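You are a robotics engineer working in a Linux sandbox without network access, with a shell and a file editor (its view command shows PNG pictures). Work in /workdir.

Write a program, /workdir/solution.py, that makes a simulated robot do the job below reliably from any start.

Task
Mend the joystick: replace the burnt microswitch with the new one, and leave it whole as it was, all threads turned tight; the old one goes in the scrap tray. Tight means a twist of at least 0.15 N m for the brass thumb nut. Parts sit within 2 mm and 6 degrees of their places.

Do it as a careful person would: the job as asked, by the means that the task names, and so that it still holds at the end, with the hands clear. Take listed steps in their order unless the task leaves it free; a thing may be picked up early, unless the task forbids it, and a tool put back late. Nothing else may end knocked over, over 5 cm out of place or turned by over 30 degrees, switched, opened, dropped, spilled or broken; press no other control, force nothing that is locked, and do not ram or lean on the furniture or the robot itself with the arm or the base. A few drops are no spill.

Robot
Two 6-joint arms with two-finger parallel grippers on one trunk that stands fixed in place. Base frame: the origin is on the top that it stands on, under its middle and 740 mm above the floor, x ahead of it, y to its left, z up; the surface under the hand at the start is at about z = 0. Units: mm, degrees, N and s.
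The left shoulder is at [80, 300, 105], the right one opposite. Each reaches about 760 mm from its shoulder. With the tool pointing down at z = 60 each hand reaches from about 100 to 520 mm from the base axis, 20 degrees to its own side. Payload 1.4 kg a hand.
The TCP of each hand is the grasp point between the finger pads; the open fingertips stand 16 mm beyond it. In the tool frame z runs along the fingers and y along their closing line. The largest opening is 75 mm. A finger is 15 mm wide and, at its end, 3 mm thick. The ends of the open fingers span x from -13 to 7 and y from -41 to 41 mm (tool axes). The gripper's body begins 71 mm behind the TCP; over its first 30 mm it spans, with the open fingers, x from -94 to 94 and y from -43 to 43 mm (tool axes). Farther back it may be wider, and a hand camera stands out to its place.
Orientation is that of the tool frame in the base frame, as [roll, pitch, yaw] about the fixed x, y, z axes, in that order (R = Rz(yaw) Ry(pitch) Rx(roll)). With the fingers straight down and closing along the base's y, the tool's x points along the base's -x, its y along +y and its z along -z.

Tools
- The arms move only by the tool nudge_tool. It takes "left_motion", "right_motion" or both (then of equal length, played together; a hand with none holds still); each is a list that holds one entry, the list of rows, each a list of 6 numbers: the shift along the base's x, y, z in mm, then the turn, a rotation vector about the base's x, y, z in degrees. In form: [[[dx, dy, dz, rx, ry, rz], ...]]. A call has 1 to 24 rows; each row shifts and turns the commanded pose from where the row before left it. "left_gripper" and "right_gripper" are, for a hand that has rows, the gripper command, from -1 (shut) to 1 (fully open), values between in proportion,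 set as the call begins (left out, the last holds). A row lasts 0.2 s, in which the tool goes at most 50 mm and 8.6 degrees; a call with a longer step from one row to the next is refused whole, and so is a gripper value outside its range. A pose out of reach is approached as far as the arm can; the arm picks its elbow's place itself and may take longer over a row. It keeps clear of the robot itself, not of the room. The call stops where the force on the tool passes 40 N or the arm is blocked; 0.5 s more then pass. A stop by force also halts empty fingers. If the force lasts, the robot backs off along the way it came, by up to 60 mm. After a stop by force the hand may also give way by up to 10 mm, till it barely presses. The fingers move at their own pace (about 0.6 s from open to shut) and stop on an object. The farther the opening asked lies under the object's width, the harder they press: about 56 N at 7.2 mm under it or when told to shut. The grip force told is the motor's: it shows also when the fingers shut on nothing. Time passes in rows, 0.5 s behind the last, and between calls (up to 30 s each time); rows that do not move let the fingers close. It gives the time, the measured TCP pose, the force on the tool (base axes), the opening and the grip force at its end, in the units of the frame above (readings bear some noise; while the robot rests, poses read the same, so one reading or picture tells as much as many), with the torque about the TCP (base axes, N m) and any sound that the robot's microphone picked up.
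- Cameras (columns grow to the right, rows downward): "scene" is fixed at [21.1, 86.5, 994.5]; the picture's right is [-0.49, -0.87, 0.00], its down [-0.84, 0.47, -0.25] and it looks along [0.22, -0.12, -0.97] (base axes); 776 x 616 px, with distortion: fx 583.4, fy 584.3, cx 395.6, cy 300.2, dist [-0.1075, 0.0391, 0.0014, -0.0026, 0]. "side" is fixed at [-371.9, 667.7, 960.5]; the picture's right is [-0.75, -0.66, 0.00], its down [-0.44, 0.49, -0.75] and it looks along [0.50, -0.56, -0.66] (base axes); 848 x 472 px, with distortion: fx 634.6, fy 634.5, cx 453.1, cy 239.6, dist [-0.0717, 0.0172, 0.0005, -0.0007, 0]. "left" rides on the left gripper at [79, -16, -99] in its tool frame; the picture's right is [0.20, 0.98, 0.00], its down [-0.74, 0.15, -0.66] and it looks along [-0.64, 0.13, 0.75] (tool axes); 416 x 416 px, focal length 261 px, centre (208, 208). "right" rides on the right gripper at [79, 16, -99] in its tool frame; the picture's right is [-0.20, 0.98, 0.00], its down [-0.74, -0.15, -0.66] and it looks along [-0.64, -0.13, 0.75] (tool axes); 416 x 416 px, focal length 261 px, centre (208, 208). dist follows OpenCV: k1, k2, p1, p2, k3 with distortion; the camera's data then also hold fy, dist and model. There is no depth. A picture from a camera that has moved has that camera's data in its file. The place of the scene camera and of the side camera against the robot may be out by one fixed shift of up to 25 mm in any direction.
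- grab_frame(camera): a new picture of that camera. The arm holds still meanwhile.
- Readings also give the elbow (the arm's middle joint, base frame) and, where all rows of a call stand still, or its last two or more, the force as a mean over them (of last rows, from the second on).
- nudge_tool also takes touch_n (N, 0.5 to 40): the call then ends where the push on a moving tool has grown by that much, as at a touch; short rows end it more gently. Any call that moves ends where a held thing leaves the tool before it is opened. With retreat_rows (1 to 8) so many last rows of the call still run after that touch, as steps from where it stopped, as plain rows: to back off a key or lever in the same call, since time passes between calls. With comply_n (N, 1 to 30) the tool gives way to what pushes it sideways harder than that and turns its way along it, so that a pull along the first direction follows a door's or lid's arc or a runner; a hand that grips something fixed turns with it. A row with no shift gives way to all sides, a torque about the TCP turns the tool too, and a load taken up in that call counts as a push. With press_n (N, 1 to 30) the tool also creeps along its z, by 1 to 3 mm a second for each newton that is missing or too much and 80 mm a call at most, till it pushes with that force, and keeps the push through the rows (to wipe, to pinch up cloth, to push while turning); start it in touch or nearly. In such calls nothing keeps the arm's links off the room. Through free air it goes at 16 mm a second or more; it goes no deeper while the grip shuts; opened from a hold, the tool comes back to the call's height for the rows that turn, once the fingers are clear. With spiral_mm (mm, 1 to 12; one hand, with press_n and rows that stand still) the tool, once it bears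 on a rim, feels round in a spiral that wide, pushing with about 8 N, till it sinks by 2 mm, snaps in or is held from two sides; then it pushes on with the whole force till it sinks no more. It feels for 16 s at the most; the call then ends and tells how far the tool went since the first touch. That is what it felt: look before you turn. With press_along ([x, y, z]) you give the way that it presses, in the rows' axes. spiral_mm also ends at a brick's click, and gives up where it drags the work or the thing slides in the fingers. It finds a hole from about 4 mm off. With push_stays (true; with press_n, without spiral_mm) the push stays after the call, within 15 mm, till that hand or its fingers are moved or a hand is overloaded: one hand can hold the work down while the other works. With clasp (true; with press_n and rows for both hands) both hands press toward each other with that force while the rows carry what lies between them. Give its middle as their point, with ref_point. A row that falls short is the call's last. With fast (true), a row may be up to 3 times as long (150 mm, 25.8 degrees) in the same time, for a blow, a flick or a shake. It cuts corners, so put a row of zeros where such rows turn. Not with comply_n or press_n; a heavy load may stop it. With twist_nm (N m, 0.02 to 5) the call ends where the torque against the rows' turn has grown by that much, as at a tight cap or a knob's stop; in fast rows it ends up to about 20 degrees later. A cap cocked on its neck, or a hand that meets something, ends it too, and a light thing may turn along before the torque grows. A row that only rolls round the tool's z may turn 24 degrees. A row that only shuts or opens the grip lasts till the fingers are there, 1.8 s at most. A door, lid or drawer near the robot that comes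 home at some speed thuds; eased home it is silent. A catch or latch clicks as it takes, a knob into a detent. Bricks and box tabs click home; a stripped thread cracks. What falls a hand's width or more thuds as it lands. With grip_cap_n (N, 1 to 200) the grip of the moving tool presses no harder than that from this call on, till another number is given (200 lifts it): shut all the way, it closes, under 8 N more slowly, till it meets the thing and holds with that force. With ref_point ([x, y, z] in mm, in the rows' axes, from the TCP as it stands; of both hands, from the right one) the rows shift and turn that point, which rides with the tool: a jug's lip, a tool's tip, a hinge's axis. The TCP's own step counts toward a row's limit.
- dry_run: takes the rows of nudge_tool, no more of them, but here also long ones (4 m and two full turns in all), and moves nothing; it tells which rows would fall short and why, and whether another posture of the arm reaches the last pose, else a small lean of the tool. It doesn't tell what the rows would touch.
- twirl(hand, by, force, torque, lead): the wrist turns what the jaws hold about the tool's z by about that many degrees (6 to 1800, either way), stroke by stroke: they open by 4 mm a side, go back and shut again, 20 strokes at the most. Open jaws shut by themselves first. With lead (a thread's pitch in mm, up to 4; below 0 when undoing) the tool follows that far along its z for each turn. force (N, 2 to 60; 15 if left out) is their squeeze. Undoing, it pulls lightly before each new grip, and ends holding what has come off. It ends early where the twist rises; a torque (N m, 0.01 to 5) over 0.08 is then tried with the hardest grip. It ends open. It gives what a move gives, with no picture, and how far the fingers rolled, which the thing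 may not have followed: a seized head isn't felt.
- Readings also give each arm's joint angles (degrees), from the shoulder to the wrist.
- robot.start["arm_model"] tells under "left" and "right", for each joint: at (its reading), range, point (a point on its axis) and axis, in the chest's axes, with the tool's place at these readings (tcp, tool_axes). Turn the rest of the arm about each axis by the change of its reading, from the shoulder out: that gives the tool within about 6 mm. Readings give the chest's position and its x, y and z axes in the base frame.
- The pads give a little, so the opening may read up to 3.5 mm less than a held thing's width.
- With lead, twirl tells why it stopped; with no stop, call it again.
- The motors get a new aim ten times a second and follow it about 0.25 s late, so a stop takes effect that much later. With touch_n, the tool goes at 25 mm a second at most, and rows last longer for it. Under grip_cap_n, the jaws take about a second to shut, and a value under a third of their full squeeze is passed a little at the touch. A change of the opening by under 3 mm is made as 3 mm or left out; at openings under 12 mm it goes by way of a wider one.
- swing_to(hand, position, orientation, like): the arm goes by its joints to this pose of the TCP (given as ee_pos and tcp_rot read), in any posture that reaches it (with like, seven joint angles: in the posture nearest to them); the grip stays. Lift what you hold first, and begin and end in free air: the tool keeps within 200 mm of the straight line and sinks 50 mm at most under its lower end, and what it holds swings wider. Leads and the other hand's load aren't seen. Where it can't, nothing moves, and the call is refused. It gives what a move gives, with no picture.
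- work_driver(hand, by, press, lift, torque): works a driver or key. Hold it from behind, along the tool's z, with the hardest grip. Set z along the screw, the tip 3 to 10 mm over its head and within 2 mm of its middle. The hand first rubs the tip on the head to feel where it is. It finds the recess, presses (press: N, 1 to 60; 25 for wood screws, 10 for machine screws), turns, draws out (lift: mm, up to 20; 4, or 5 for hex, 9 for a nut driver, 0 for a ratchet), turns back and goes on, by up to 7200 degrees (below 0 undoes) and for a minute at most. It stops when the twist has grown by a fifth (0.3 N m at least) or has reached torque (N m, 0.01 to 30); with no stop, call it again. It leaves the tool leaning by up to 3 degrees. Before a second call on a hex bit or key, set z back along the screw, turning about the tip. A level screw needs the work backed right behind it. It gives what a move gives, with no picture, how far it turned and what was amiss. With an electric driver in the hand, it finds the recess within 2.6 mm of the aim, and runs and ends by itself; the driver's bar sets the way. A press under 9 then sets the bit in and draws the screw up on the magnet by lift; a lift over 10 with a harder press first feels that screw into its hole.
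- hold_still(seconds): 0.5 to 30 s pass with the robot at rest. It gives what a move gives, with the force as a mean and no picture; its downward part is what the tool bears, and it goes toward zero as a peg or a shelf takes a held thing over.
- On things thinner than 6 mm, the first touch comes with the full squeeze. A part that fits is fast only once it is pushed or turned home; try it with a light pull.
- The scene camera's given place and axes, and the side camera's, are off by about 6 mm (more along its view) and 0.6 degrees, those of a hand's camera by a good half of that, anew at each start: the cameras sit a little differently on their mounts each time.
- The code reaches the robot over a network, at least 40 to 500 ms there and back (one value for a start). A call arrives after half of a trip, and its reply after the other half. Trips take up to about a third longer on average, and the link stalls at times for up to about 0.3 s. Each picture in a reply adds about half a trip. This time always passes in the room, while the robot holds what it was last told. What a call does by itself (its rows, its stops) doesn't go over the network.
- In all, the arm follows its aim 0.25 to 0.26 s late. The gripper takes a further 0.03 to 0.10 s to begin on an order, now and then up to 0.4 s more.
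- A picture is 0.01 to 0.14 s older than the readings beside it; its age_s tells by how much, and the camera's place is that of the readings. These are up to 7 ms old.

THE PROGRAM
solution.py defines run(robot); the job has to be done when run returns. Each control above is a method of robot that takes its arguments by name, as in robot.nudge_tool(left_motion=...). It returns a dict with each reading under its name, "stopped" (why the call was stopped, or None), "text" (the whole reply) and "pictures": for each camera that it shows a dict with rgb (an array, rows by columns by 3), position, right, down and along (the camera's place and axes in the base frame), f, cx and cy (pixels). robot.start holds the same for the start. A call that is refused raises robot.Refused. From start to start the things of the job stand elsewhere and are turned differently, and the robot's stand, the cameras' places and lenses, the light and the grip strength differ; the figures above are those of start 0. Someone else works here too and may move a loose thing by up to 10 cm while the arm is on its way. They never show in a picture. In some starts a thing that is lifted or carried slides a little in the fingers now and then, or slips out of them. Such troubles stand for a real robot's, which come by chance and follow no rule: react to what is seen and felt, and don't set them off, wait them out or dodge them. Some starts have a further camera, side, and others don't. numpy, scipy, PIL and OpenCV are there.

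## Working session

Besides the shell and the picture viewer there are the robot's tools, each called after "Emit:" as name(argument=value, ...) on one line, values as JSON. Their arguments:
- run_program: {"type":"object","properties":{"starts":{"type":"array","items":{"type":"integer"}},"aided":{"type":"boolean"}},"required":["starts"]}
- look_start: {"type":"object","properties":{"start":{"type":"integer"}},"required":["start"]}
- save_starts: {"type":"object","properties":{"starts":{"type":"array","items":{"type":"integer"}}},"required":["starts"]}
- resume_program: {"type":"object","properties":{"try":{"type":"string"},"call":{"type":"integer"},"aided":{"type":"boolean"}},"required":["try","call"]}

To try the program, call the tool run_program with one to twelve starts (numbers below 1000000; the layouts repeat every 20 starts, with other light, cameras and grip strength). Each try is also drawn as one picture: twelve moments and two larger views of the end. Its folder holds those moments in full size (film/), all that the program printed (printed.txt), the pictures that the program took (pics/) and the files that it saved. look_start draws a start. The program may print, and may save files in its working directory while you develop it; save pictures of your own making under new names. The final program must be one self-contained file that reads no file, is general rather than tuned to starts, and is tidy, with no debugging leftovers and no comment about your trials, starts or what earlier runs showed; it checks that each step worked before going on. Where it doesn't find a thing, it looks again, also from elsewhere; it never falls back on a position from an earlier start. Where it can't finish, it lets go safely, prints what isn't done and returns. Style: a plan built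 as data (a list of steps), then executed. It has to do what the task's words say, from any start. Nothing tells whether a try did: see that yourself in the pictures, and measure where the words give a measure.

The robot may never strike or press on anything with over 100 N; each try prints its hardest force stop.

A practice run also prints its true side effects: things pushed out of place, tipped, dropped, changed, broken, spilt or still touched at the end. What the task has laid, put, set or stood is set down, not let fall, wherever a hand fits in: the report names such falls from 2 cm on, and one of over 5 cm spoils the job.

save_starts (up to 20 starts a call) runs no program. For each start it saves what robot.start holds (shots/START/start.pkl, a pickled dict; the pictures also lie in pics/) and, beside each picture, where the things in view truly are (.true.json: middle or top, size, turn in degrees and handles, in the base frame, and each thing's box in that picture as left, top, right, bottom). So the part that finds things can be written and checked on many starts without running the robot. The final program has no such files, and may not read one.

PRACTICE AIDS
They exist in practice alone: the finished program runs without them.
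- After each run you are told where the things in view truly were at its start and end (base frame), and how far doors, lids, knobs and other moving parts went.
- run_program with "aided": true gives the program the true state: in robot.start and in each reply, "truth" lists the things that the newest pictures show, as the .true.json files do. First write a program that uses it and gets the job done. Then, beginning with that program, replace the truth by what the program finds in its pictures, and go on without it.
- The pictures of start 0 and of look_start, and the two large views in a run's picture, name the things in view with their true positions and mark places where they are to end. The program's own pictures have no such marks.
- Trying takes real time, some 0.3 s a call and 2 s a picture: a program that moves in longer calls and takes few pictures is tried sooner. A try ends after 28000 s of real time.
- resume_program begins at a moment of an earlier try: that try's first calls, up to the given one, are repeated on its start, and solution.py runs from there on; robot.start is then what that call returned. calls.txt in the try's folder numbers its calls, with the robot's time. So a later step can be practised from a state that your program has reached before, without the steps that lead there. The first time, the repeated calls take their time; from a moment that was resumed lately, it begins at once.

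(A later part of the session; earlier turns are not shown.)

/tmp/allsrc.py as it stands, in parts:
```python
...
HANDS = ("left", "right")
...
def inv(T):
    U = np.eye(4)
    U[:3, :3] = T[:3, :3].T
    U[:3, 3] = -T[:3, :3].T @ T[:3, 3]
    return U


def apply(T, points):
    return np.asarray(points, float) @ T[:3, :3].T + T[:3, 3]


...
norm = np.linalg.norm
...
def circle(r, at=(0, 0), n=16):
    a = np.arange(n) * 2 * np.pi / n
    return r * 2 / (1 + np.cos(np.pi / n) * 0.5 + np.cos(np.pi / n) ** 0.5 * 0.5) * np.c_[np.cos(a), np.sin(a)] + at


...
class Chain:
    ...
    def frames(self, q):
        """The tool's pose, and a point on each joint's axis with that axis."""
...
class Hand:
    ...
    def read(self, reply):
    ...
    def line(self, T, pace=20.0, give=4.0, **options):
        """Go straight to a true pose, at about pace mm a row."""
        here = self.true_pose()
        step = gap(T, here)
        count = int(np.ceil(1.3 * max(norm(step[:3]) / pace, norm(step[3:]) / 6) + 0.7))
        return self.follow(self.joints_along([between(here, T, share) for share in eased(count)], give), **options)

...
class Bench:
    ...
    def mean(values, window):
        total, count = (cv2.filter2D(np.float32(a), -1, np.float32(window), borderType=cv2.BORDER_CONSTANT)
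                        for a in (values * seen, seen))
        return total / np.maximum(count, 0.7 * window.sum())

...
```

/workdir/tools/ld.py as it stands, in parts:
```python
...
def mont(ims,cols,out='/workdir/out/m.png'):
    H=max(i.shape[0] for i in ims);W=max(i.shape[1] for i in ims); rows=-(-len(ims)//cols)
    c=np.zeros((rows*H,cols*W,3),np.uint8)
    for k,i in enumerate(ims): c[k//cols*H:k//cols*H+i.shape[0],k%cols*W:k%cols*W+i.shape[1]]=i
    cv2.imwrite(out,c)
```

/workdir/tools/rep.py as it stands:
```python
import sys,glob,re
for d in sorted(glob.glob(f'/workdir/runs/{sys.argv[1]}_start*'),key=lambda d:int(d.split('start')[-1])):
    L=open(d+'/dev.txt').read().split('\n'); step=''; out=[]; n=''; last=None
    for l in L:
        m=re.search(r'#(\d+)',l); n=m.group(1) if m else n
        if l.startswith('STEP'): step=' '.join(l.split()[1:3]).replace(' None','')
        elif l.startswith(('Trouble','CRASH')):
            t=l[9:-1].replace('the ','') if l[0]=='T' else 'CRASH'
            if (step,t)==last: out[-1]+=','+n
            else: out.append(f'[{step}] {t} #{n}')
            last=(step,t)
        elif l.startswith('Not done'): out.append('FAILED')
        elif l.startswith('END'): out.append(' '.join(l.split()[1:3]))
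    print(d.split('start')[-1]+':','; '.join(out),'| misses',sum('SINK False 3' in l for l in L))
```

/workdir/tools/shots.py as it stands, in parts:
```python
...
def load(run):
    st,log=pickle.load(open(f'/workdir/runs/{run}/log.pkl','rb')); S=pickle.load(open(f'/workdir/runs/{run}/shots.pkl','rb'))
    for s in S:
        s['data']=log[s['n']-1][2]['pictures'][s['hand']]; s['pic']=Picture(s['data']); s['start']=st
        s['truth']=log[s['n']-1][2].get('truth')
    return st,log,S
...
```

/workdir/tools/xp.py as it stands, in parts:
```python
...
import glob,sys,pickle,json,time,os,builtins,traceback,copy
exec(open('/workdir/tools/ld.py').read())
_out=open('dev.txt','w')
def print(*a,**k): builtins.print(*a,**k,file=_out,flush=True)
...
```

View /workdir/out/m.png

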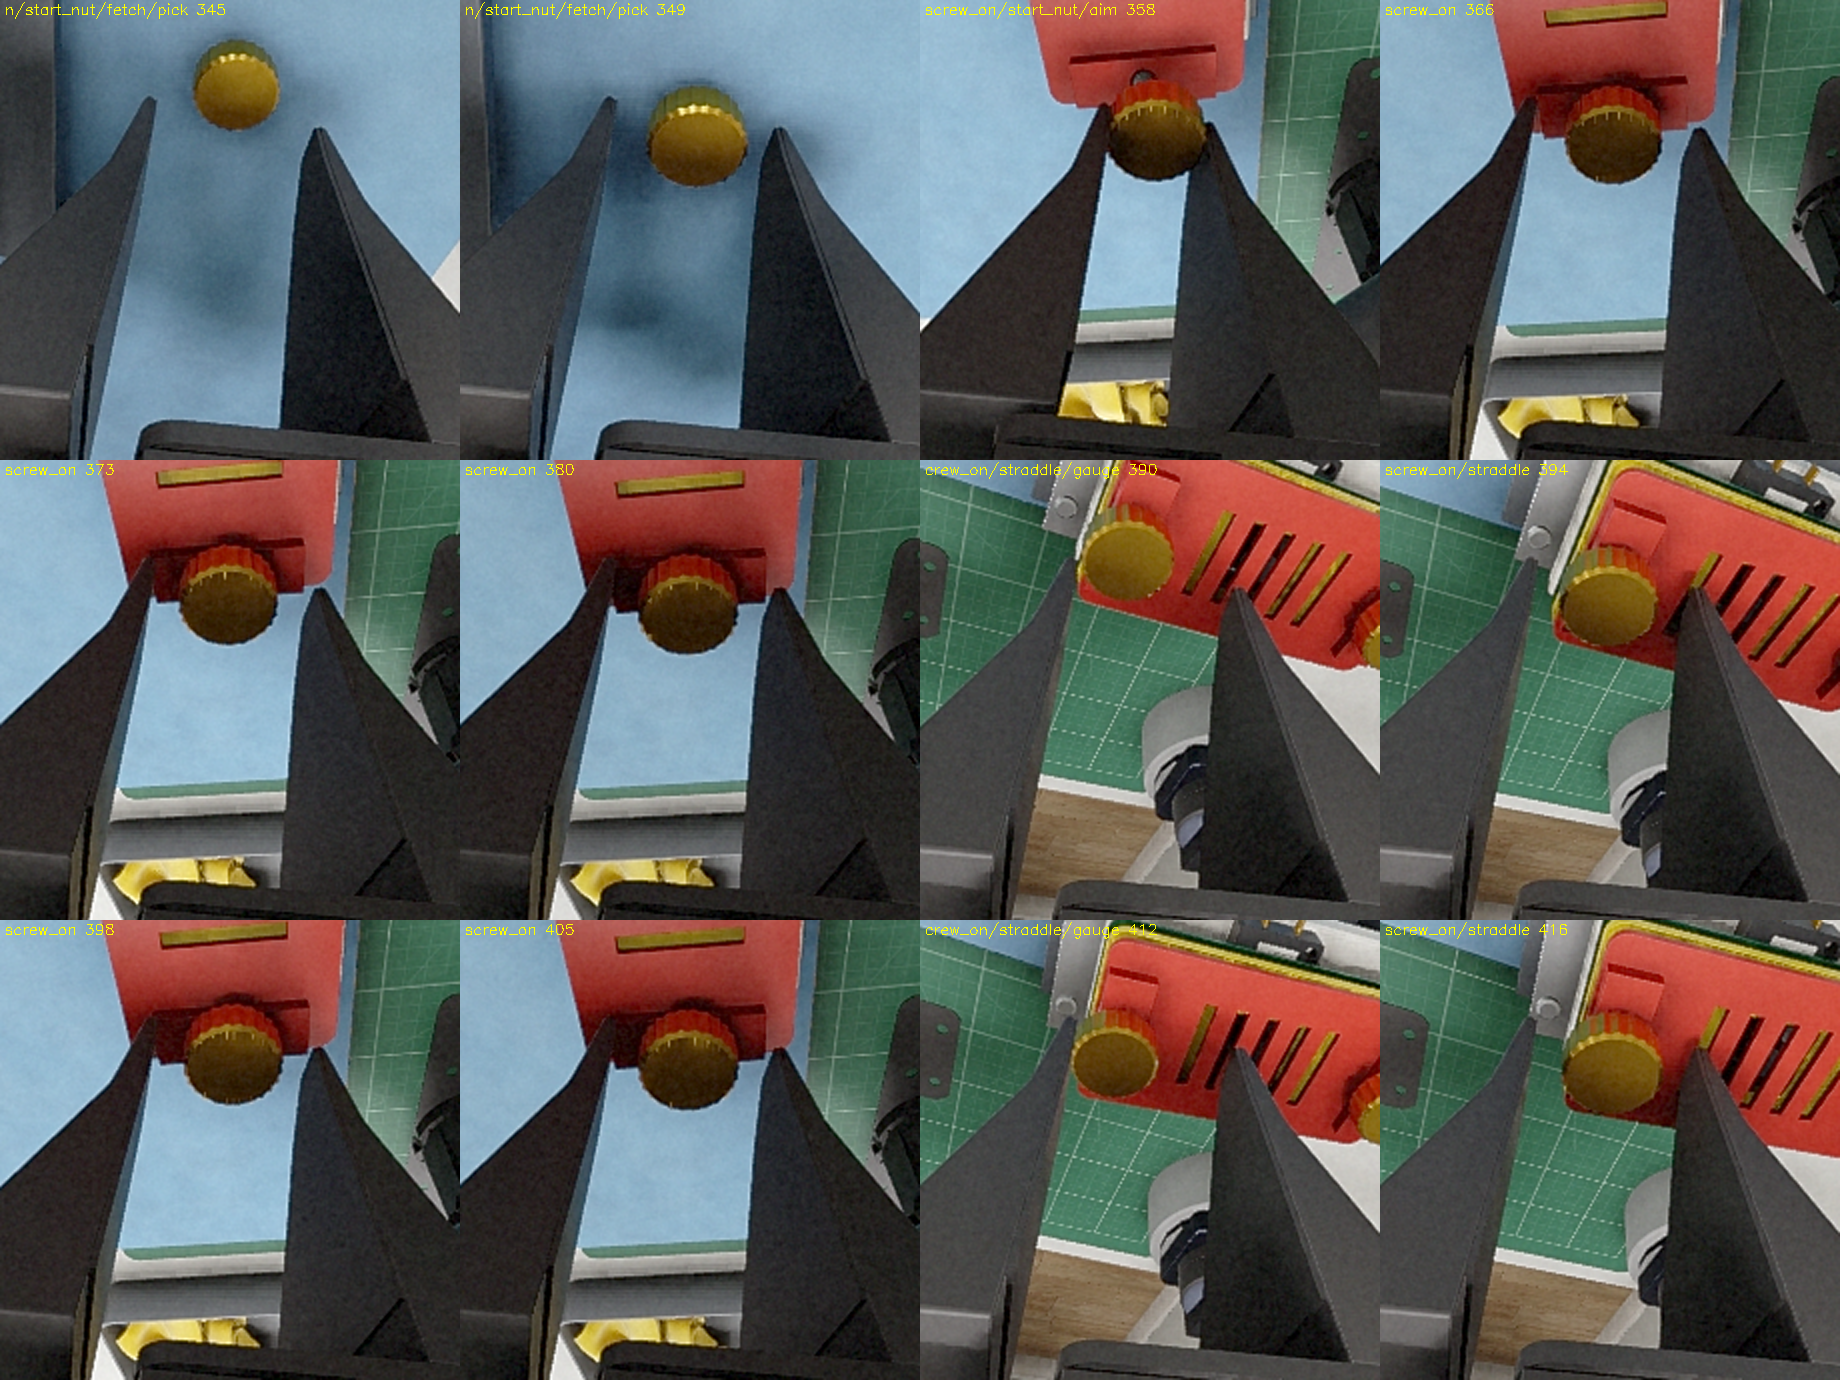

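```bash
cd /workdir && cat > /tmp/p3.py <<'E'
exec(open('/workdir/tools/ld.py').read())
import pickle
B,F=pickle.load(open('/tmp/bound.pkl','rb'))
ims=[]
for w in (0,1):
    im=np.full((600,600,3),255,np.uint8)
    for g in range(-200,201,50):
        cv2.line(im,(int(300+1.4*g),0),(int(300+1.4*g),600),(220,220,220)); cv2.line(im,(0,int(300+1.4*g)),(600,int(300+1.4*g)),(220,220,220))
    for n,i,q,T in B:
        if i!=w: continue
        s=1 if n=='left' else -1
        c=np.array([60,s*300,0]) if w else np.zeros(3)
        o=apply(T,(0,0,-100)); p=apply(inv(T),np.r_[c[:2],o[2]])
        lean=np.degrees(np.arcsin(T[2,0]))
        v=(lean+38)/76 if w==0 else (T[2,3]-15)/185
        col=cv2.applyColorMap(np.uint8([[np.clip(v,0,1)*255]]),cv2.COLORMAP_JET)[0,0].tolist()
        cv2.circle(im,(int(300+1.4*p[0]),int(300-1.4*p[1]*s)),3,col,-1 if s>0 else 1)
    cv2.putText(im,['trunk, colour lean','base, colour z'][w],(5,15),0,.5,(0,0,0)); ims.append(im)
mont(ims,2)
E
python /tmp/p3.py 2>&1 | tail -3
```

```text
(no output)
```

View /workdir/out/m.png

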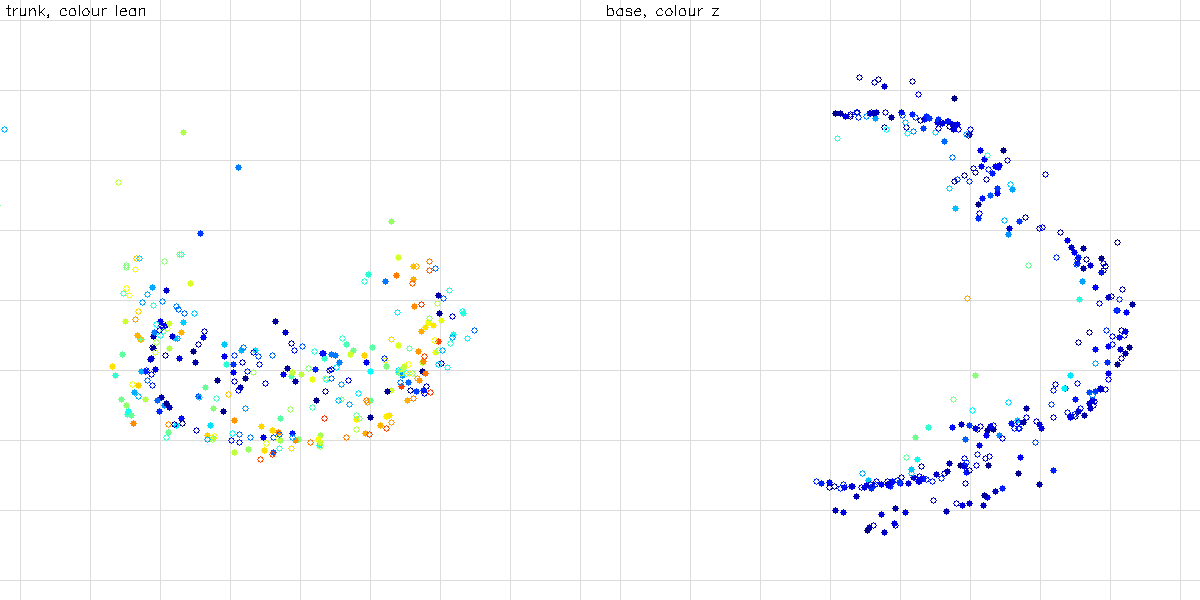

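```bash
cd /workdir && cat > /tmp/p4.py <<'E'
exec(open('/workdir/tools/ld.py').read())
import pickle
from scipy.optimize import least_squares
B,F=pickle.load(open('/tmp/bound.pkl','rb'))
M=np.diag([1,-1,1,1.])
def mir(n,T): return T if n=='left' else M@T@M
TB=np.array([mir(n,T) for n,i,q,T in B]); TF=np.array([mir(n,T) for n,i,q,T in F]); W=np.array([i for n,i,q,T in B])
def dist(x,Ts):
    S=x[:-16].reshape(-1,4); b=x[-16:]
    P=np.einsum('nij,kj->nki',Ts[:,:3,:3],S[:,:3])+Ts[:,None,:3,3]
    def box(c,h,r=0):
        d=np.abs(P-c)-np.abs(h); return norm(np.maximum(d,0),axis=-1)+np.minimum(d.max(-1),0)-r
    d=np.stack([box([b[0],0,0],[b[1],b[2],2000],b[3]), box([b[4],300,0],[0,0,b[5]],b[6]), box([b[7],300,0],[b[8],b[9],b[10]]), box([b[11],0,0],[b[12],b[13],b[14]],b[15])],-1)-S[None,:,3,None]
    return d
def res(x,x0):
    return np.r_[dist(x,TB).min((1,2)),np.minimum(dist(x,TF).min((1,2)),0),(x-x0)*.02]
best=None
for seed in range(6):
    rng=np.random.default_rng(seed)
    S=np.array([[-20,55,-90,35],[-20,-55,-90,35],[80,-15,-100,35],[-30,0,-170,45],[0,40,5,10],[0,-40,5,10],[-40,0,-110,45],[-30,45,-50,25],[-30,-45,-50,25],[40,-10,-120,25],[-30,0,-230,45]],float)+rng.normal(size=(11,4))*6
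    x0=np.r_[S.ravel(),-20,10,10,20,60,90,45,60,35,100,16,-20,30,30,10,5]
    r=least_squares(res,x0,args=(x0,),loss='soft_l1',max_nfev=80)
    e=dist(r.x,TB).min((1,2)); print(seed,r.cost,np.percentile(e,[0,2,10,50,90,98,100]))
    if best is None or r.cost<best.cost: best=r
x=best.x; d=dist(x,TB); k=d.reshape(len(d),-1).argmin(1)
print(np.c_[x[:-16].reshape(-1,4).round(),np.bincount(k,minlength=44).reshape(-1,4)]); print(x[-16:])
pickle.dump(x,open('/tmp/selfx.pkl','wb'))
E
OMP_NUM_THREADS=1 python /tmp/p4.py 2>&1 | tail -23
```

```text
0 1960.5381132992406 [-23.26 -10.12  -5.63   0.07   6.75  16.03  55.52]
1 2100.578477798709 [-26.16 -14.89  -6.76   0.15   6.25  13.18  48.95]
2 1768.773564612226 [-22.5   -8.69  -5.1    0.1    6.32  14.73  42.76]
3 2043.9532903259271 [-24.99 -12.8   -6.36   0.12   6.21  15.15  49.15]
4 1929.84474623319 [-22.53 -10.86  -5.49   0.08   6.61  14.89  39.86]
5 1788.7203245889618 [-25.66  -9.54  -5.24   0.09   5.82  12.79  40.88]
[[  -0.   58.  -55.   34.    0.   64.    4.    0.]
 [  -1.  -55.  -55.   38.   17.   67.    7.    7.]
 [  92.  -20.  -98.   38.   23.   86.   12.   24.]
 [-134.    8. -160.   36.   16.    0.    0.    0.]
 [  -7.   36.   -6.   39.    0.    3.    4.   11.]
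 [  -4.  -35.   -0.   38.   23.    3.   33.   77.]
 [ -55.   15. -116.   45.   16.    0.    0.    0.]
 [ -43.   46.  -58.   48.    4.   11.    1.    0.]
 [ -70.  -42.  -35.   42.   27.    1.    8.   43.]
 [  30.  -14.  -81.   44.   16.    4.    0.    0.]
 [ -38.   -4. -262.   40.    6.    0.    0.    0.]]
[ -3.12  67.82  27.92 -59.08  61.14  98.05  39.5   27.95  51.71  86.55  45.12 -23.59  26.91  -0.    32.19  26.21]
```

View /workdir/start0/pics/000_side.png

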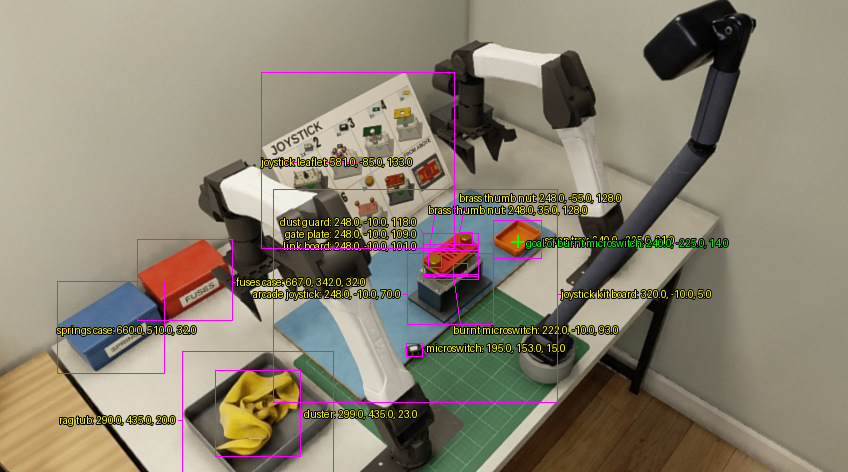

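```bash
cd /workdir && grep -A6 "def stand_kind" dev_v*/d_parts.py | cut -c1-190; ls runs | tr '\n' ' ' | cut -c1-1500; df -h . | tail -1
```

```text
dev_v3/d_parts.py:def stand_kind():
dev_v3/d_parts.py-    s = Shape().prism(circle(26, n=8), 0, 900, "any").prism(circle(52, n=8), 0, 25, "any")
dev_v3/d_parts.py-    for y in (300, -300):
dev_v3/d_parts.py-        s.prism(circle(55, (60, y), 8), 0, 150, "any").prism(rectangle(84, 214, at=(60, y)), 0, 16, "any")
dev_v3/d_parts.py-    return Kind(s.done())
dev_v3/d_parts.py-
dev_v3/d_parts.py-
002_start0 003_start0 004_start0 005_start1 005_start10 005_start2 005_start7 006_start0 006_start2 007_start0 007_start2 008_start19 008_start2 009_start2 010_start2 011_start2 012_start0 012_start1 012_start12 012_start13 012_start16 012_start19 012_start2 012_start3 012_start5 012_start6 012_start8 012_start9 013_start0 013_start1 013_start13 013_start2 013_start5 013_start8 014_start0 014_start1 014_start5 015_start13 015_start8 016_start20 016_start21 016_start22 016_start23 016_start25 016_start26 016_start28 016_start29 016_start32 016_start33 016_start36 016_start39 017_start20 017_start21 017_start22 017_start23 017_start24 017_start27 017_start28 017_start30 017_start31 017_start32 017_start33 017_start39 018_start2 018_start22 018_start24 018_start4 019_start2 019_start3 
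/dev/vda        252G  5.5G   76G   7% /
```

```bash
cd /workdir && cat > /tmp/p4.py <<'E'
exec(open('/workdir/tools/ld.py').read())
import pickle
from scipy.optimize import least_squares
B,F=pickle.load(open('/tmp/bound.pkl','rb'))
M=np.diag([1,-1,1,1.])
def mir(n,T): return T if n=='left' else M@T@M
TB=np.array([mir(n,T) for n,i,q,T in B]); TF=np.array([mir(n,T) for n,i,q,T in F]); W=np.array([i for n,i,q,T in B])
NB=17
def dist(x,Ts):
    S=x[:-NB].reshape(-1,4); b=x[-NB:]
    P=np.einsum('nij,kj->nki',Ts[:,:3,:3],S[:,:3])+Ts[:,None,:3,3]
    def box(c,h,r=0):
        d=np.abs(P-c)-np.abs(h); return norm(np.maximum(d,0),axis=-1)+np.minimum(d.max(-1),0)-r
    def cap(a,c,r):
        a=np.array(a);c=np.array(c); t=np.clip((P-a)@(c-a)/((c-a)@(c-a)),0,1); return norm(P-a-t[...,None]*(c-a),axis=-1)-r
    def cyl(c,r,h):
        d=np.stack([norm(P[...,:2]-c,axis=-1)-r,P[...,2]-h],-1); return norm(np.maximum(d,0),axis=-1)+np.minimum(d.max(-1),0)
    d=np.stack([cap([b[0],0,0],[b[1],0,500],b[2]), cyl([b[3],0],b[4],b[5]), cyl([b[6],300],b[7],b[8]), box([b[9],300,0],[b[10],b[11],b[12]]), cyl([b[13],300],b[14],b[15])],-1)-S[None,:,3,None]
    return d
def res(x,x0):
    return np.r_[dist(x,TB).min((1,2)),np.minimum(dist(x,TF).min((1,2)),0),(x-x0)*.03]
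best=None
for seed in range(8):
    rng=np.random.default_rng(seed)
    S=np.array([[0,58,-65,35],[0,-58,-65,35],[88,-18,-100,35],[-60,0,-170,40],[-5,40,0,20],[-5,-40,0,20],[-40,0,-110,45],[-40,45,-50,30],[-40,-45,-50,30],[30,-10,-90,35],[-30,0,-250,40]],float)+rng.normal(size=(11,4))*6
    x0=np.r_[S.ravel(),0,-120,22,0,45,45,60,40,130,60,40,100,16,60,55,60,0]
    r=least_squares(res,x0,args=(x0,),loss='soft_l1',max_nfev=80)
    e=dist(r.x,TB).min((1,2)); print(seed,round(r.cost),np.percentile(e,[0,2,10,50,90,98,100]))
    if best is None or r.cost<best.cost: best=r
x=best.x; d=dist(x,TB); k=d.reshape(len(d),-1).argmin(1)
print(np.c_[x[:-NB].reshape(-1,4).round(),np.bincount(k,minlength=55).reshape(-1,5)]); print(x[-NB:])
pickle.dump(x,open('/tmp/selfx.pkl','wb'))
E
OMP_NUM_THREADS=1 python /tmp/p4.py 2>&1 | tail -23
```

```text
0 1464 [-25.31  -7.98  -4.5    0.14   4.83  12.12  20.43]
1 1407 [-27.4   -7.89  -4.14   0.04   4.87  10.95  18.66]
2 1411 [-24.82  -7.32  -4.23   0.11   5.01  11.77  21.2 ]
3 1471 [-21.95  -7.96  -4.72   0.11   4.79  11.46  19.29]
4 1404 [-25.56  -7.53  -4.27   0.11   4.9   11.04  19.48]
5 1482 [-24.02  -7.82  -4.5    0.06   5.11  11.3   19.9 ]
6 1284 [-16.85  -7.23  -3.85   0.11   4.28   8.4   25.9 ]
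7 1455 [-23.58  -7.66  -4.45   0.12   5.31  11.4   19.12]
[[  -7.   54.  -83.   23.    0.    0.    0.    0.    0.]
 [   5.  -61.  -53.   38.   11.    7.    4.    3.   53.]
 [  91.  -19. -108.   45.   51.   12.   32.    8.   59.]
 [-119.   46. -124.   47.    8.    0.    0.    0.    0.]
 [ -14.   36.  -45.   66.    2.   10.    0.   10.   76.]
 [  -5.  -33.   -5.   50.   29.   79.    0.   31.    2.]
 [ -42.  -19.  -69.   83.   28.   19.    0.   10.   16.]
 [ -56.   55.  -52.   47.    0.    0.    1.    0.    1.]
 [ -86.  -59.  -66.   48.   48.    4.    0.    0.    0.]
 [  25.   -9.  -86.   29.    0.    0.    0.    0.    0.]
 [ -12.    1. -189.   60.    4.    0.    0.    0.    0.]]
[  34.62 -162.42   -9.7    -2.48   21.63   39.88   72.14   10.94  151.12   44.98   24.98   80.42   41.92   58.02   34.03  104.12    0.  ]
```

```bash
cd /workdir && cat > /tmp/s1.py <<'E'
import pickle,glob,re
for d in sorted(glob.glob('/workdir/runs/01[2-7]_start*')):
    try: txt=open(d+'/dev.txt').read()
    except: continue
    if 'slipped' not in txt and 'left the' not in txt: continue
    st,log=pickle.load(open(d+'/log.pkl','rb'))
    for i,(n,k,r) in enumerate(log):
        if r['stopped'] and 'left' in r['stopped'] and ('thing' in r['stopped'] or 'held' in r['stopped']):
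            h='left' if 'left_motion' in k else 'right'
            seen={}
            for n2,k2,r2 in log[i+1:i+9]:
                for t in r2.get('truth',[]):
                    if 'tilt' in t and 'centre' in t and (t['tilt']>3): seen[t['name'][:9]+str(round(t['centre'][1]/50))]=(t['centre'],t['tilt'])
            print(d.split('/')[-1],i+1,h,[round(v) for v in r[h+'_ee_pos']],r[h+'_grip_width'],r[h+'_gripper_force'],{a:b for a,b in seen.items() if not a.startswith(('joy','dus'+'ter'))})
E
python /tmp/s1.py | cut -c1-220
```

```text
012_start19 85 right [348, -56, 112] 20.4 0.1 {}
013_start8 88 right [266, -109, 144] 0.0 34.9 {}
016_start22 317 left [345, 156, 181] 52.4 0.1 {'brass thu-1': ([273.0, -67.0, 22.0], 90)}
016_start32 110 left [267, 180, 183] 52.1 0.0 {'dust guar4': ([290.0, 175.0, 14.0], 180)}
016_start32 242 left [204, 185, 165] 51.4 0.0 {'dust guar4': ([290.0, 175.0, 14.0], 180)}
017_start20 427 left [234, 29, 141] 20.2 0.0 {}
017_start20 436 left [234, 30, 142] 19.9 0.7 {}
017_start22 197 left [99, 91, 106] 24.8 0.0 {}
017_start22 228 left [86, 85, 47] 24.0 0.1 {}
017_start22 425 left [237, 115, 143] 20.8 0.4 {}
017_start23 165 left [228, 142, 166] 51.4 0.0 {'link boar3': ([244.0, 137.0, 20.0], 8), 'burnt mic0': ([174.0, -10.0, 97.0], 17)}
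017_start28 53 left [242, -31, 165] 21.1 0.1 {}
```

```bash
cd /workdir && cat tools/e1.py | cut -c1-220; cat tools/shots.py tools/plan.py tools/mock.py | cut -c1-260
```

```text
exec(open('/workdir/tools/xp.py').read())
def _run(L):
    b=Mender(L); n=start_number(); h=b.hands[(n//20)%2]; rng=np.random.default_rng(n)
    T0=tool_at((300,h.side*290,125) if n%20==2 else (300,h.side*270,62),0,10)
    h.line(raised(tool_at((330,h.side*290,130),0,10),0)); h.line(T0)
    def prof(k,T):
        end=h.joints_along([T],15)[0]; J=h.chain.jacobian(end)[1]
        d=np.array([.7,-1.2,-1.2,0,0,1.5])*(1.7 if k==5 else 1)
        d[3:5]=-np.linalg.solve(J[:2,3:5],J[:2,:3]@d[:3]); above=end+d
        sh={0:eased(5),1:[.5,1],2:[1],3:eased(10),4:eased(5),5:[1/3,2/3,1],6:np.linspace(.1,1,10),7:[.5,.8,.92,1,1,1,1]}[k]
        path=[*np.linspace(h.q,above,4)[1:],*(above+(end-above)*s for s in sh)]
        if k==4:
            path=path[:-1]
            for a in (.25,-.15,.08,-.05,0): path+= [end-d*a]*2
        h.lag[:,0]=0; h.lag[:,1]=FRICTION_LAG
        h.follow(path,free=False)
        return end
    for k in (0,1,2,3,4,5,6,7):
        M=[]
        for i in range(7):
            T=moved(T0,rng.normal(size=3)*.8); e=prof(k,T); M.append(np.r_[gap(T,h.true_pose())[:3],e-h.q])
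        M=np.array(M); print(k,'sd',M.std(0,ddof=1),'mean',M.mean(0)[:3],'z',M[:,2].round(1))
import sys,os; _d='/tmp/mock/p%d'%os.getpid(); os.makedirs(_d,exist_ok=True); _cwd=os.getcwd(); os.chdir(_d); sys.path.insert(0,'/workdir/tools')
exec(open('/workdir/tools/xp.py').read()); _quiet=print
say=builtins.print
class Dummy:
    def __init__(s,st): s.start=st; s.log=[]
def load(run):
    st,log=pickle.load(open(f'/workdir/runs/{run}/log.pkl','rb')); S=pickle.load(open(f'/workdir/runs/{run}/shots.pkl','rb'))
    for s in S:
        s['data']=log[s['n']-1][2]['pictures'][s['hand']]; s['pic']=Picture(s['data']); s['start']=st
        s['truth']=log[s['n']-1][2].get('truth')
    return st,log,S
def bench(s):
    b=Mender(Dummy(s['start'])); restore(b,s['state']); return b,b.hands[s['hand']=='right'],s['pic']
def overlay(s,names,sc=3,size=None,fitted=True):
    b,h,pic=bench(s); outs=[]; c=None
    for n in names:
        t=b.named(n); g=b.group(t)
        f=b.match(h,pic,g,(1.5,1.5,1.5,1,1,1.5) if fitted else np.full(6,1e-3)); outs.append(f.outline)
        if c is None: c=pic.project(apply(inv(h.camera()),t.heart()[:3,3]))
    return draw(pic,outs,sc,size and (c[0]-size[0]/2,c[1]-size[1]/2,*size),label=f"{s['tag'][-22:]} {s['n']}")
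if __name__=='__main__':
    st,log,S=load(sys.argv[1]); sc=float(sys.argv[3]); box=eval(sys.argv[4])
    sel=[s for s in S if any(a==str(s['n']) or (not a.isdigit() and a in s['tag']) for a in sys.argv[5:])]
    mont([draw(s['pic'],[],sc,box,label=f"{s['tag'][-22:]} {s['n']}") for s in sel],int(sys.argv[2]))
# offline check of the motion planning on a layout: perfect sight, kinematic robot
import sys,os; sys.path.insert(0,'/workdir/tools'); os.makedirs('/tmp/mock/'+sys.argv[1],exist_ok=True); os.chdir('/tmp/mock/'+sys.argv[1])
exec(open('/workdir/tools/xp.py').read())
from mock import Mock
n=int(sys.argv[1]); L=Log(Mock(n)); b=Mender(L)
tr=list({(t['name'],t['centre'][2]<50):t for f in glob.glob(f'/workdir/shots/{n}/pics/*.true.json') for t in json.load(open(f))['things'] if 'centre' in t}.values())
c=[t['centre'] for t in tr if t['name']=='dust guard'][0]
b.joystick.hand_to(None,flat(c[0],c[1],10)); b.board.hand_to(None,flat(c[0]+72,c[1])); b.beyond.hand_to(None,b.board.place)
new=b.named('new switch')
for t in tr:
    if t['name']=='scrap tray': b.tray.hand_to(None,flat(*t['centre'][:2],10,t['yaw']))
    if t['name']=='microswitch' and t['centre'][2]<50: new.hand_to(None,flat(*t['centre'][:2],t['centre'][2]-5,t['yaw']))
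if b.tray.lost: b.tray.hand_to(None,flat(c[0]-8,c[1]-215,10))
if new.lost: new.hand_to(None,flat(c[0]-50,c[1]+160,10,77))
Bench.match=lambda s,h,p,g,d: Fit(np.eye(4),.9,50,np.zeros(6),np.zeros((6,6)),np.zeros(6))
Hand.look=lambda s:None
for h in b.hands: h.lag[:]=0; h.learn_lag=lambda *a:None
def sink(s,h,T,short): h.line(T,2.5,free=False); return short>2
Carrier.sink=sink
t0=time.time()
try:
    P=b.beyond.place; b.beyond.place=None
    for h in b.hands: b.rest(h)
    b.beyond.place=P
    order=['left nut','right nut']
    for k in order: b.unscrew(b.named(k))
    for k in ('dust guard','gate plate','link board'): b.park(b.named(k))
    for k,seat in enumerate(SWITCH_SEATS): b.add(*(("burnt switch", BURNT_SWITCH) if k==1 else ("sound switch", SWITCH)),seat,b.joystick)
    new.seat=SWITCH_SEATS[1]
    b.scrap(b.named('burnt switch')); b.mount(new)
    for k in ('link board','gate plate','dust guard'): b.mount(b.named(k))
    b.comes_off=lambda *a:False
    for k in order[::-1]: b.screw_on(b.named(k))
    b.review(); b.withdraw()
    res='ok'
except Exception as e: print(traceback.format_exc()); res=repr(e); TB=e.__traceback__
picks=[l.split() for l in open('dev.txt') if l.startswith('== pick') or l.startswith('== set_down')]
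builtins.print(n,c[:2],res,'cpu %.0f'%(time.time()-t0),'t',L.r.r['time_s'],''.join(p[5][0] if p[1]=='pick' else '.' for p in picks))

if res!='ok' and len(sys.argv)>2:
    tb=TB
    while tb.tb_next: tb=tb.tb_next
    v=tb.tb_frame.f_locals; h=v['hand']; say=builtins.print
    say('ends',[(T[:3,3].round(),round(heading(T)),T[:3,2].round(2),round(r,1)) for T,r,_ in v['ends']],v['best'][0],v['upright'])
    way=[h.q]+v['best'][1]
    for a,c in zip(way,way[1:]):
        for q in np.linspace(a,c,4)[1:]:
            T=h.true_pose(q); P=apply(T,hand_hull(v['opening']))
            say(q.round(),T[:3,3].round(),[(t.name[:8],round(d)) for t in b.things if t.placed() and t is not h.held and (d:=t.shape.distance(apply(inv(t.true_pose()),P)))<14])
import pickle,sys,runpy,numpy as np,os
sys.path.insert(0,'/workdir/tools')
from kin0 import Arm
from scipy.spatial.transform import Rotation as Rot
class Mock:
    class Refused(Exception): pass
    def __init__(s,n):
        s.start=pickle.load(open(f'/workdir/shots/{n}/start.pkl','rb')); s.r=dict(s.start)
        s.arm={h:Arm(s.start,h) for h in('left','right')}
        s.q={h:s.arm[h].at.copy() for h in s.arm}; s.T={h:s.arm[h].T0.copy() for h in s.arm}
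    def nudge_tool(s,**k):
        r=dict(s.r); r['pictures']={}; r['text']=''; r['stopped']=None
        for h in s.arm:
            if h+'_motion' in k:
                rows=k[h+'_motion'][0]; assert 1<=len(rows)<=24; r['time_s']=round(r['time_s']+.2*len(rows)+.8,1)
                for w in rows:
                    w=np.array(w,float); m=3 if k.get('fast') else 1; assert np.linalg.norm(w[:3])<=50*m and (np.linalg.norm(w[3:])<=8.6*m),w
                    s.T[h][:3,3]+=w[:3]; s.T[h][:3,:3]=Rot.from_rotvec(w[3:],degrees=True).as_matrix()@s.T[h][:3,:3]
                    s.q[h]=s.arm[h].ik(s.T[h],s.q[h])
                r[h+'_ee_pos']=s.T[h][:3,3].round(1).tolist(); r[h+'_tcp_rot']=Rot.from_matrix(s.T[h][:3,:3]).as_euler('xyz',degrees=True).round(1).tolist()
                r[h+'_joint angles']=np.insert(s.q[h],2,0).round(1).tolist()
                if h+'_gripper' in k: r[h+'_grip_width']=max((k[h+'_gripper']+1)*37.5+2,22); r[h+'_gripper_force']=15
        s.r=r; return r
    def grab_frame(s,camera): return {'pictures':{camera:s.start['pictures'][camera]},'text':'taken','stopped':None}
    def __getattr__(s,n): return lambda **k: dict(s.r)
if __name__=='__main__':
    os.environ['MOCK']=sys.argv[1]; os.makedirs('/tmp/mock',exist_ok=True); os.chdir('/tmp/mock')
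    g=runpy.run_path('/workdir/solution.py'); g['run'](Mock(int(sys.argv[1])))
```

```bash
cd /workdir && cat > /tmp/p5.py <<'E'
exec(open('/workdir/tools/ld.py').read())
import pickle
from scipy.optimize import least_squares
B,F=pickle.load(open('/tmp/bound.pkl','rb'))
st=pickle.load(open('/workdir/shots/2/start.pkl','rb')); ch={h:Chain(st,h) for h in HANDS}
M=np.diag([1,-1,1,1.])
def mir(n,T): return T if n=='left' else M@T@M
TB=np.array([mir(n,T) for n,i,q,T in B]); TF=np.array([mir(n,T) for n,i,q,T in F]); W=np.array([i for n,i,q,T in B])
n,i,q,T=B[0]; print(apply(inv(T),ch[n].frames(q)[1]).round(), ch[n].frames(q)[2]@T[:3,:3])
for w,c in ((0,(0,0)),(1,(60,300))):
    d=norm(TB[W==w][:,:2,3]-c,axis=1); print(np.percentile(d,[0,10,50,90,100]))
NB=14
def dist(x,Ts):
    S=x[:-NB].reshape(-1,4); b=x[-NB:]
    P=np.einsum('nij,kj->nki',Ts[:,:3,:3],S[:,:3])+Ts[:,None,:3,3]
    def box(c,h,r=0):
        d=np.abs(P-c)-np.abs(h); return norm(np.maximum(d,0),axis=-1)+np.minimum(d.max(-1),0)-r
    def cap(a,c,r):
        a=np.array(a);c=np.array(c); t=np.clip((P-a)@(c-a)/((c-a)@(c-a)),0,1); return norm(P-a-t[...,None]*(c-a),axis=-1)-r
    d=np.stack([cap([b[0],0,0],[b[1],0,500],b[2]), cap([b[3],0,-50],[b[3],0,b[5]],b[4]), cap([b[6],300,-50],[b[6],300,b[8]],b[7]), box([b[9],300,0],[b[10],b[11],b[12]],b[13])],-1)-S[None,:,3,None]
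    return d
def res(x,x0,k):
    d=dist(x,TB).reshape(len(TB),-1); m=d.min(1)
    if k: m=m-k*np.log(np.exp(-(d-m[:,None])/k).sum(1))
    return np.r_[m,np.minimum(dist(x,TF).min((1,2)),0),(x-x0)*.06]
best=None
for seed in range(5):
    rng=np.random.default_rng(seed)
    S=np.array([[0,60,-70,30],[0,-60,-70,30],[-50,60,-70,30],[-50,-60,-70,30],[88,-18,-100,35],[-60,0,-170,40],[-5,40,0,20],[-5,-40,0,20],[-60,0,-110,35],[-30,45,-35,25],[-30,-45,-35,25],[30,-10,-90,35],[-30,0,-250,40],[75,-35,-85,20],[100,0,-120,20],[-90,0,-220,30]],float)+rng.normal(size=(16,4))*5
    x=x0=np.r_[S.ravel(),20,-140,15,0,45,20,60,35,110,60,35,95,16,5]
    for k in (5,2,0): r=least_squares(res,x,args=(x0,k),loss='soft_l1',max_nfev=30); x=r.x
    e=dist(r.x,TB).min((1,2)); print(seed,round(r.cost),np.percentile(e,[0,2,10,50,90,98,100]))
    if best is None or r.cost<best.cost: best=r
x=best.x; d=dist(x,TB); k=d.reshape(len(d),-1).argmin(1)
print(np.c_[x[:-NB].reshape(-1,4).round(),np.bincount(k,minlength=64).reshape(-1,4)]); print(x[-NB:])
e=d.min((1,2)); side=np.array([n=='left' for n,*_ in B]); print([ (e[(side==s)&(W==w)].mean().round(1),e[(side==s)&(W==w)].std().round(1)) for s in (1,0) for w in (0,1)])
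pickle.dump(x,open('/tmp/selfx.pkl','wb'))
E
OMP_NUM_THREADS=1 python /tmp/p5.py 2>&1 | tail -38
```

```text
[[ 197. -205.   61.]
 [ 175. -190.   24.]
 [ 119. -193. -234.]
 [ -53.   -8. -239.]
 [ -71.   29. -166.]
 [ -44.   -0. -131.]] [[ 0.22  0.    0.98]
 [ 0.72  0.67 -0.16]
 [ 0.72  0.67 -0.16]
 [ 0.72  0.67 -0.16]
 [-0.68  0.73 -0.  ]
 [-0.   -0.   -1.  ]]
[ 35.  54.  91. 141. 228.]
[104.  115.3 134.  184.  242. ]
0 1014 [-12.26  -7.35  -3.52   0.06   3.29   7.22  15.91]
1 958 [-12.67  -6.81  -2.99   0.01   3.47   7.61  14.86]
2 997 [-11.82  -6.72  -3.35   0.08   3.36   7.36  16.39]
3 1017 [-12.04  -6.64  -3.37   0.09   3.39   7.35  16.02]
4 975 [-11.84  -6.86  -3.29   0.06   3.26   7.02  14.07]
[[   1.   60.  -58.   21.    1.    0.   63.    4.]
 [   4.  -60.  -54.   20.   11.    6.   54.   11.]
 [ -45.   27.  -62.   56.    4.    3.   11.    2.]
 [ -85.  -59.  -66.   29.   47.    5.    0.    0.]
 [  95.  -28. -110.   17.   23.    7.   24.    3.]
 [ -76.    3. -128.   49.    5.    0.    0.    0.]
 [  -7.   36.   -3.   28.    1.   10.    3.    5.]
 [  -5.  -34.   -6.   31.   30.   81.    4.   21.]
 [ -47.  -21.  -80.   64.   20.    4.   16.    2.]
 [ -32.   37.  -34.   26.    0.    0.    0.    0.]
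 [ -38.  -39.  -40.   34.    3.   12.    0.   13.]
 [  46.   -8. -101.   20.    5.    0.    1.    0.]
 [ -27.    5. -248.   35.    0.    0.    0.    0.]
 [ 111.  -30.  -59.   -5.    1.    7.   25.    6.]
 [  96.  -15. -110.   21.   21.    2.   34.    4.]
 [-146.   30. -225.   21.    3.    0.    0.    0.]]
[  35.66 -159.51    8.73   -1.99   41.33   29.62   60.     51.58  100.87   64.81    6.91   78.43   51.87   16.25]
[(np.float64(0.4), np.float64(3.2)), (np.float64(-0.4), np.float64(2.7)), (np.float64(0.3), np.float64(2.7)), (np.float64(0.3), np.float64(3.2))]
```

```bash
cd /workdir && cat > /tmp/p6.py <<'E'
exec(open('/tmp/p5.py').read().split('best=None')[0])
x=pickle.load(open('/tmp/selfx.pkl','rb')); S=x[:-NB].reshape(-1,4)
S=np.vstack([S[[0,1,2,3,4,5,6,7,8,11]],[[90,-22,-80,15],[-140,20,-225,25]]])
x=x0=np.r_[S.ravel(),x[-NB:]]
for k in (2,1,0): r=least_squares(res,x,args=(x0,k),loss='soft_l1',max_nfev=40); x=r.x
x=x.round(); e=dist(x,TB).min((1,2)); print(round(r.cost),np.percentile(e,[0,2,10,50,90,98,100]))
print(x[:-NB].reshape(-1,4).astype(int).tolist(),x[-NB:])
E
OMP_NUM_THREADS=1 python /tmp/p6.py 2>&1 | tail -2
```

```text
980 [-12.13  -7.02  -4.    -0.13   3.11   7.17  14.79]
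[[1, 60, -57, 22], [6, -62, -55, 18], [-47, 30, -62, 54], [-85, -59, -68, 31], [90, -19, -109, 27], [-75, 2, -127, 50], [-7, 36, -5, 30], [-6, -34, -8, 33], [-44, -20, -72, 64], [45, -9, -101, 20], [109, -28, -62, -1], [-153, 33, -226, 20]] [  36. -158.    8.   -1.   39.   32.   60.   51.  101.   74.    0.   83.   50.   13.]
```

```bash
cd /workdir && python tools/rep.py 017 | cut -c1-420; for d in runs/017_start*; do echo -n "${d##*start}: "; grep -E "^STEP mount|SINK" $d/dev.txt | awk '/STEP/{printf " %s:", $3} /SINK/{ if ($3==3 && $2=="False") printf "m"; else if ($3==3.3) printf ($2=="True"?"+":"J")}'; echo; done
```

```text
20: [screw_on left] hand was stopped in turning left nut #427,436; [review] left nut is not down on guard #487; 1014.4 493 | misses 5
21: [park link] joystick is not where it was #157; [park link] joystick is nowhere to be seen #208,266,332,393; FAILED; 924.2 394 | misses 0
22: [mount new] new switch slipped out of fingers #197; [mount new] fingers missed new switch #213; [mount new] new switch slipped out of fingers #228; [screw_on left] left nut is not where it was #381; [screw_on left] hand was stopped in turning left nut #425; 869.2 473 | misses 1
23: [park link] link board slipped out of fingers #165; [mount new] left arm was stopped on its way #198; [mount link] no hand can take link board to its place #261,261,261,261,261; FAILED; 535.2 262 | misses 0
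24: [mount link] link board is not where it was #211; [mount link] no hand can take link board to its place #217,217,217,217; FAILED; 437.1 218 | misses 0
27: [mount dust] dust guard is not where it was #278; [mount dust] no hand can take dust guard to its place #284,284,284,284; FAILED; 572.4 285 | misses 0
28: [unscrew left] left nut slipped out of fingers #53; [unscrew left] left nut is nowhere to be seen #104; [unscrew left] left arm was stopped on its way #126,145; [unscrew left] left nut is nowhere to be seen #187; FAILED; 404.0 188 | misses 0
30: 920.1 462 | misses 6
31: [mount new] left arm was stopped on its way #195,197,199,201,203; FAILED; 458.7 204 | misses 0
32: [mount new] no clear way for left arm #180,180,180,180,180; FAILED; 427.4 182 | misses 0
33: 739.9 396 | misses 1
39: 883.4 425 | misses 3
20:  new:+ link:+ gate:J+ dust:mJJJ+
21: 
22:  new:+ link:m+ gate:+ dust:+
23:  new:+ link:
24:  new:+ link:
27:  new:+ link:+ gate:+ dust:
28: 
30:  new:+ link:JJ+ gate:+ dust:JJJJ+
31:  new:
32:  new:
33:  new:+ link:+ gate:+ dust:J+
39:  new:+ link:+ gate:J+ dust:JJ+
```

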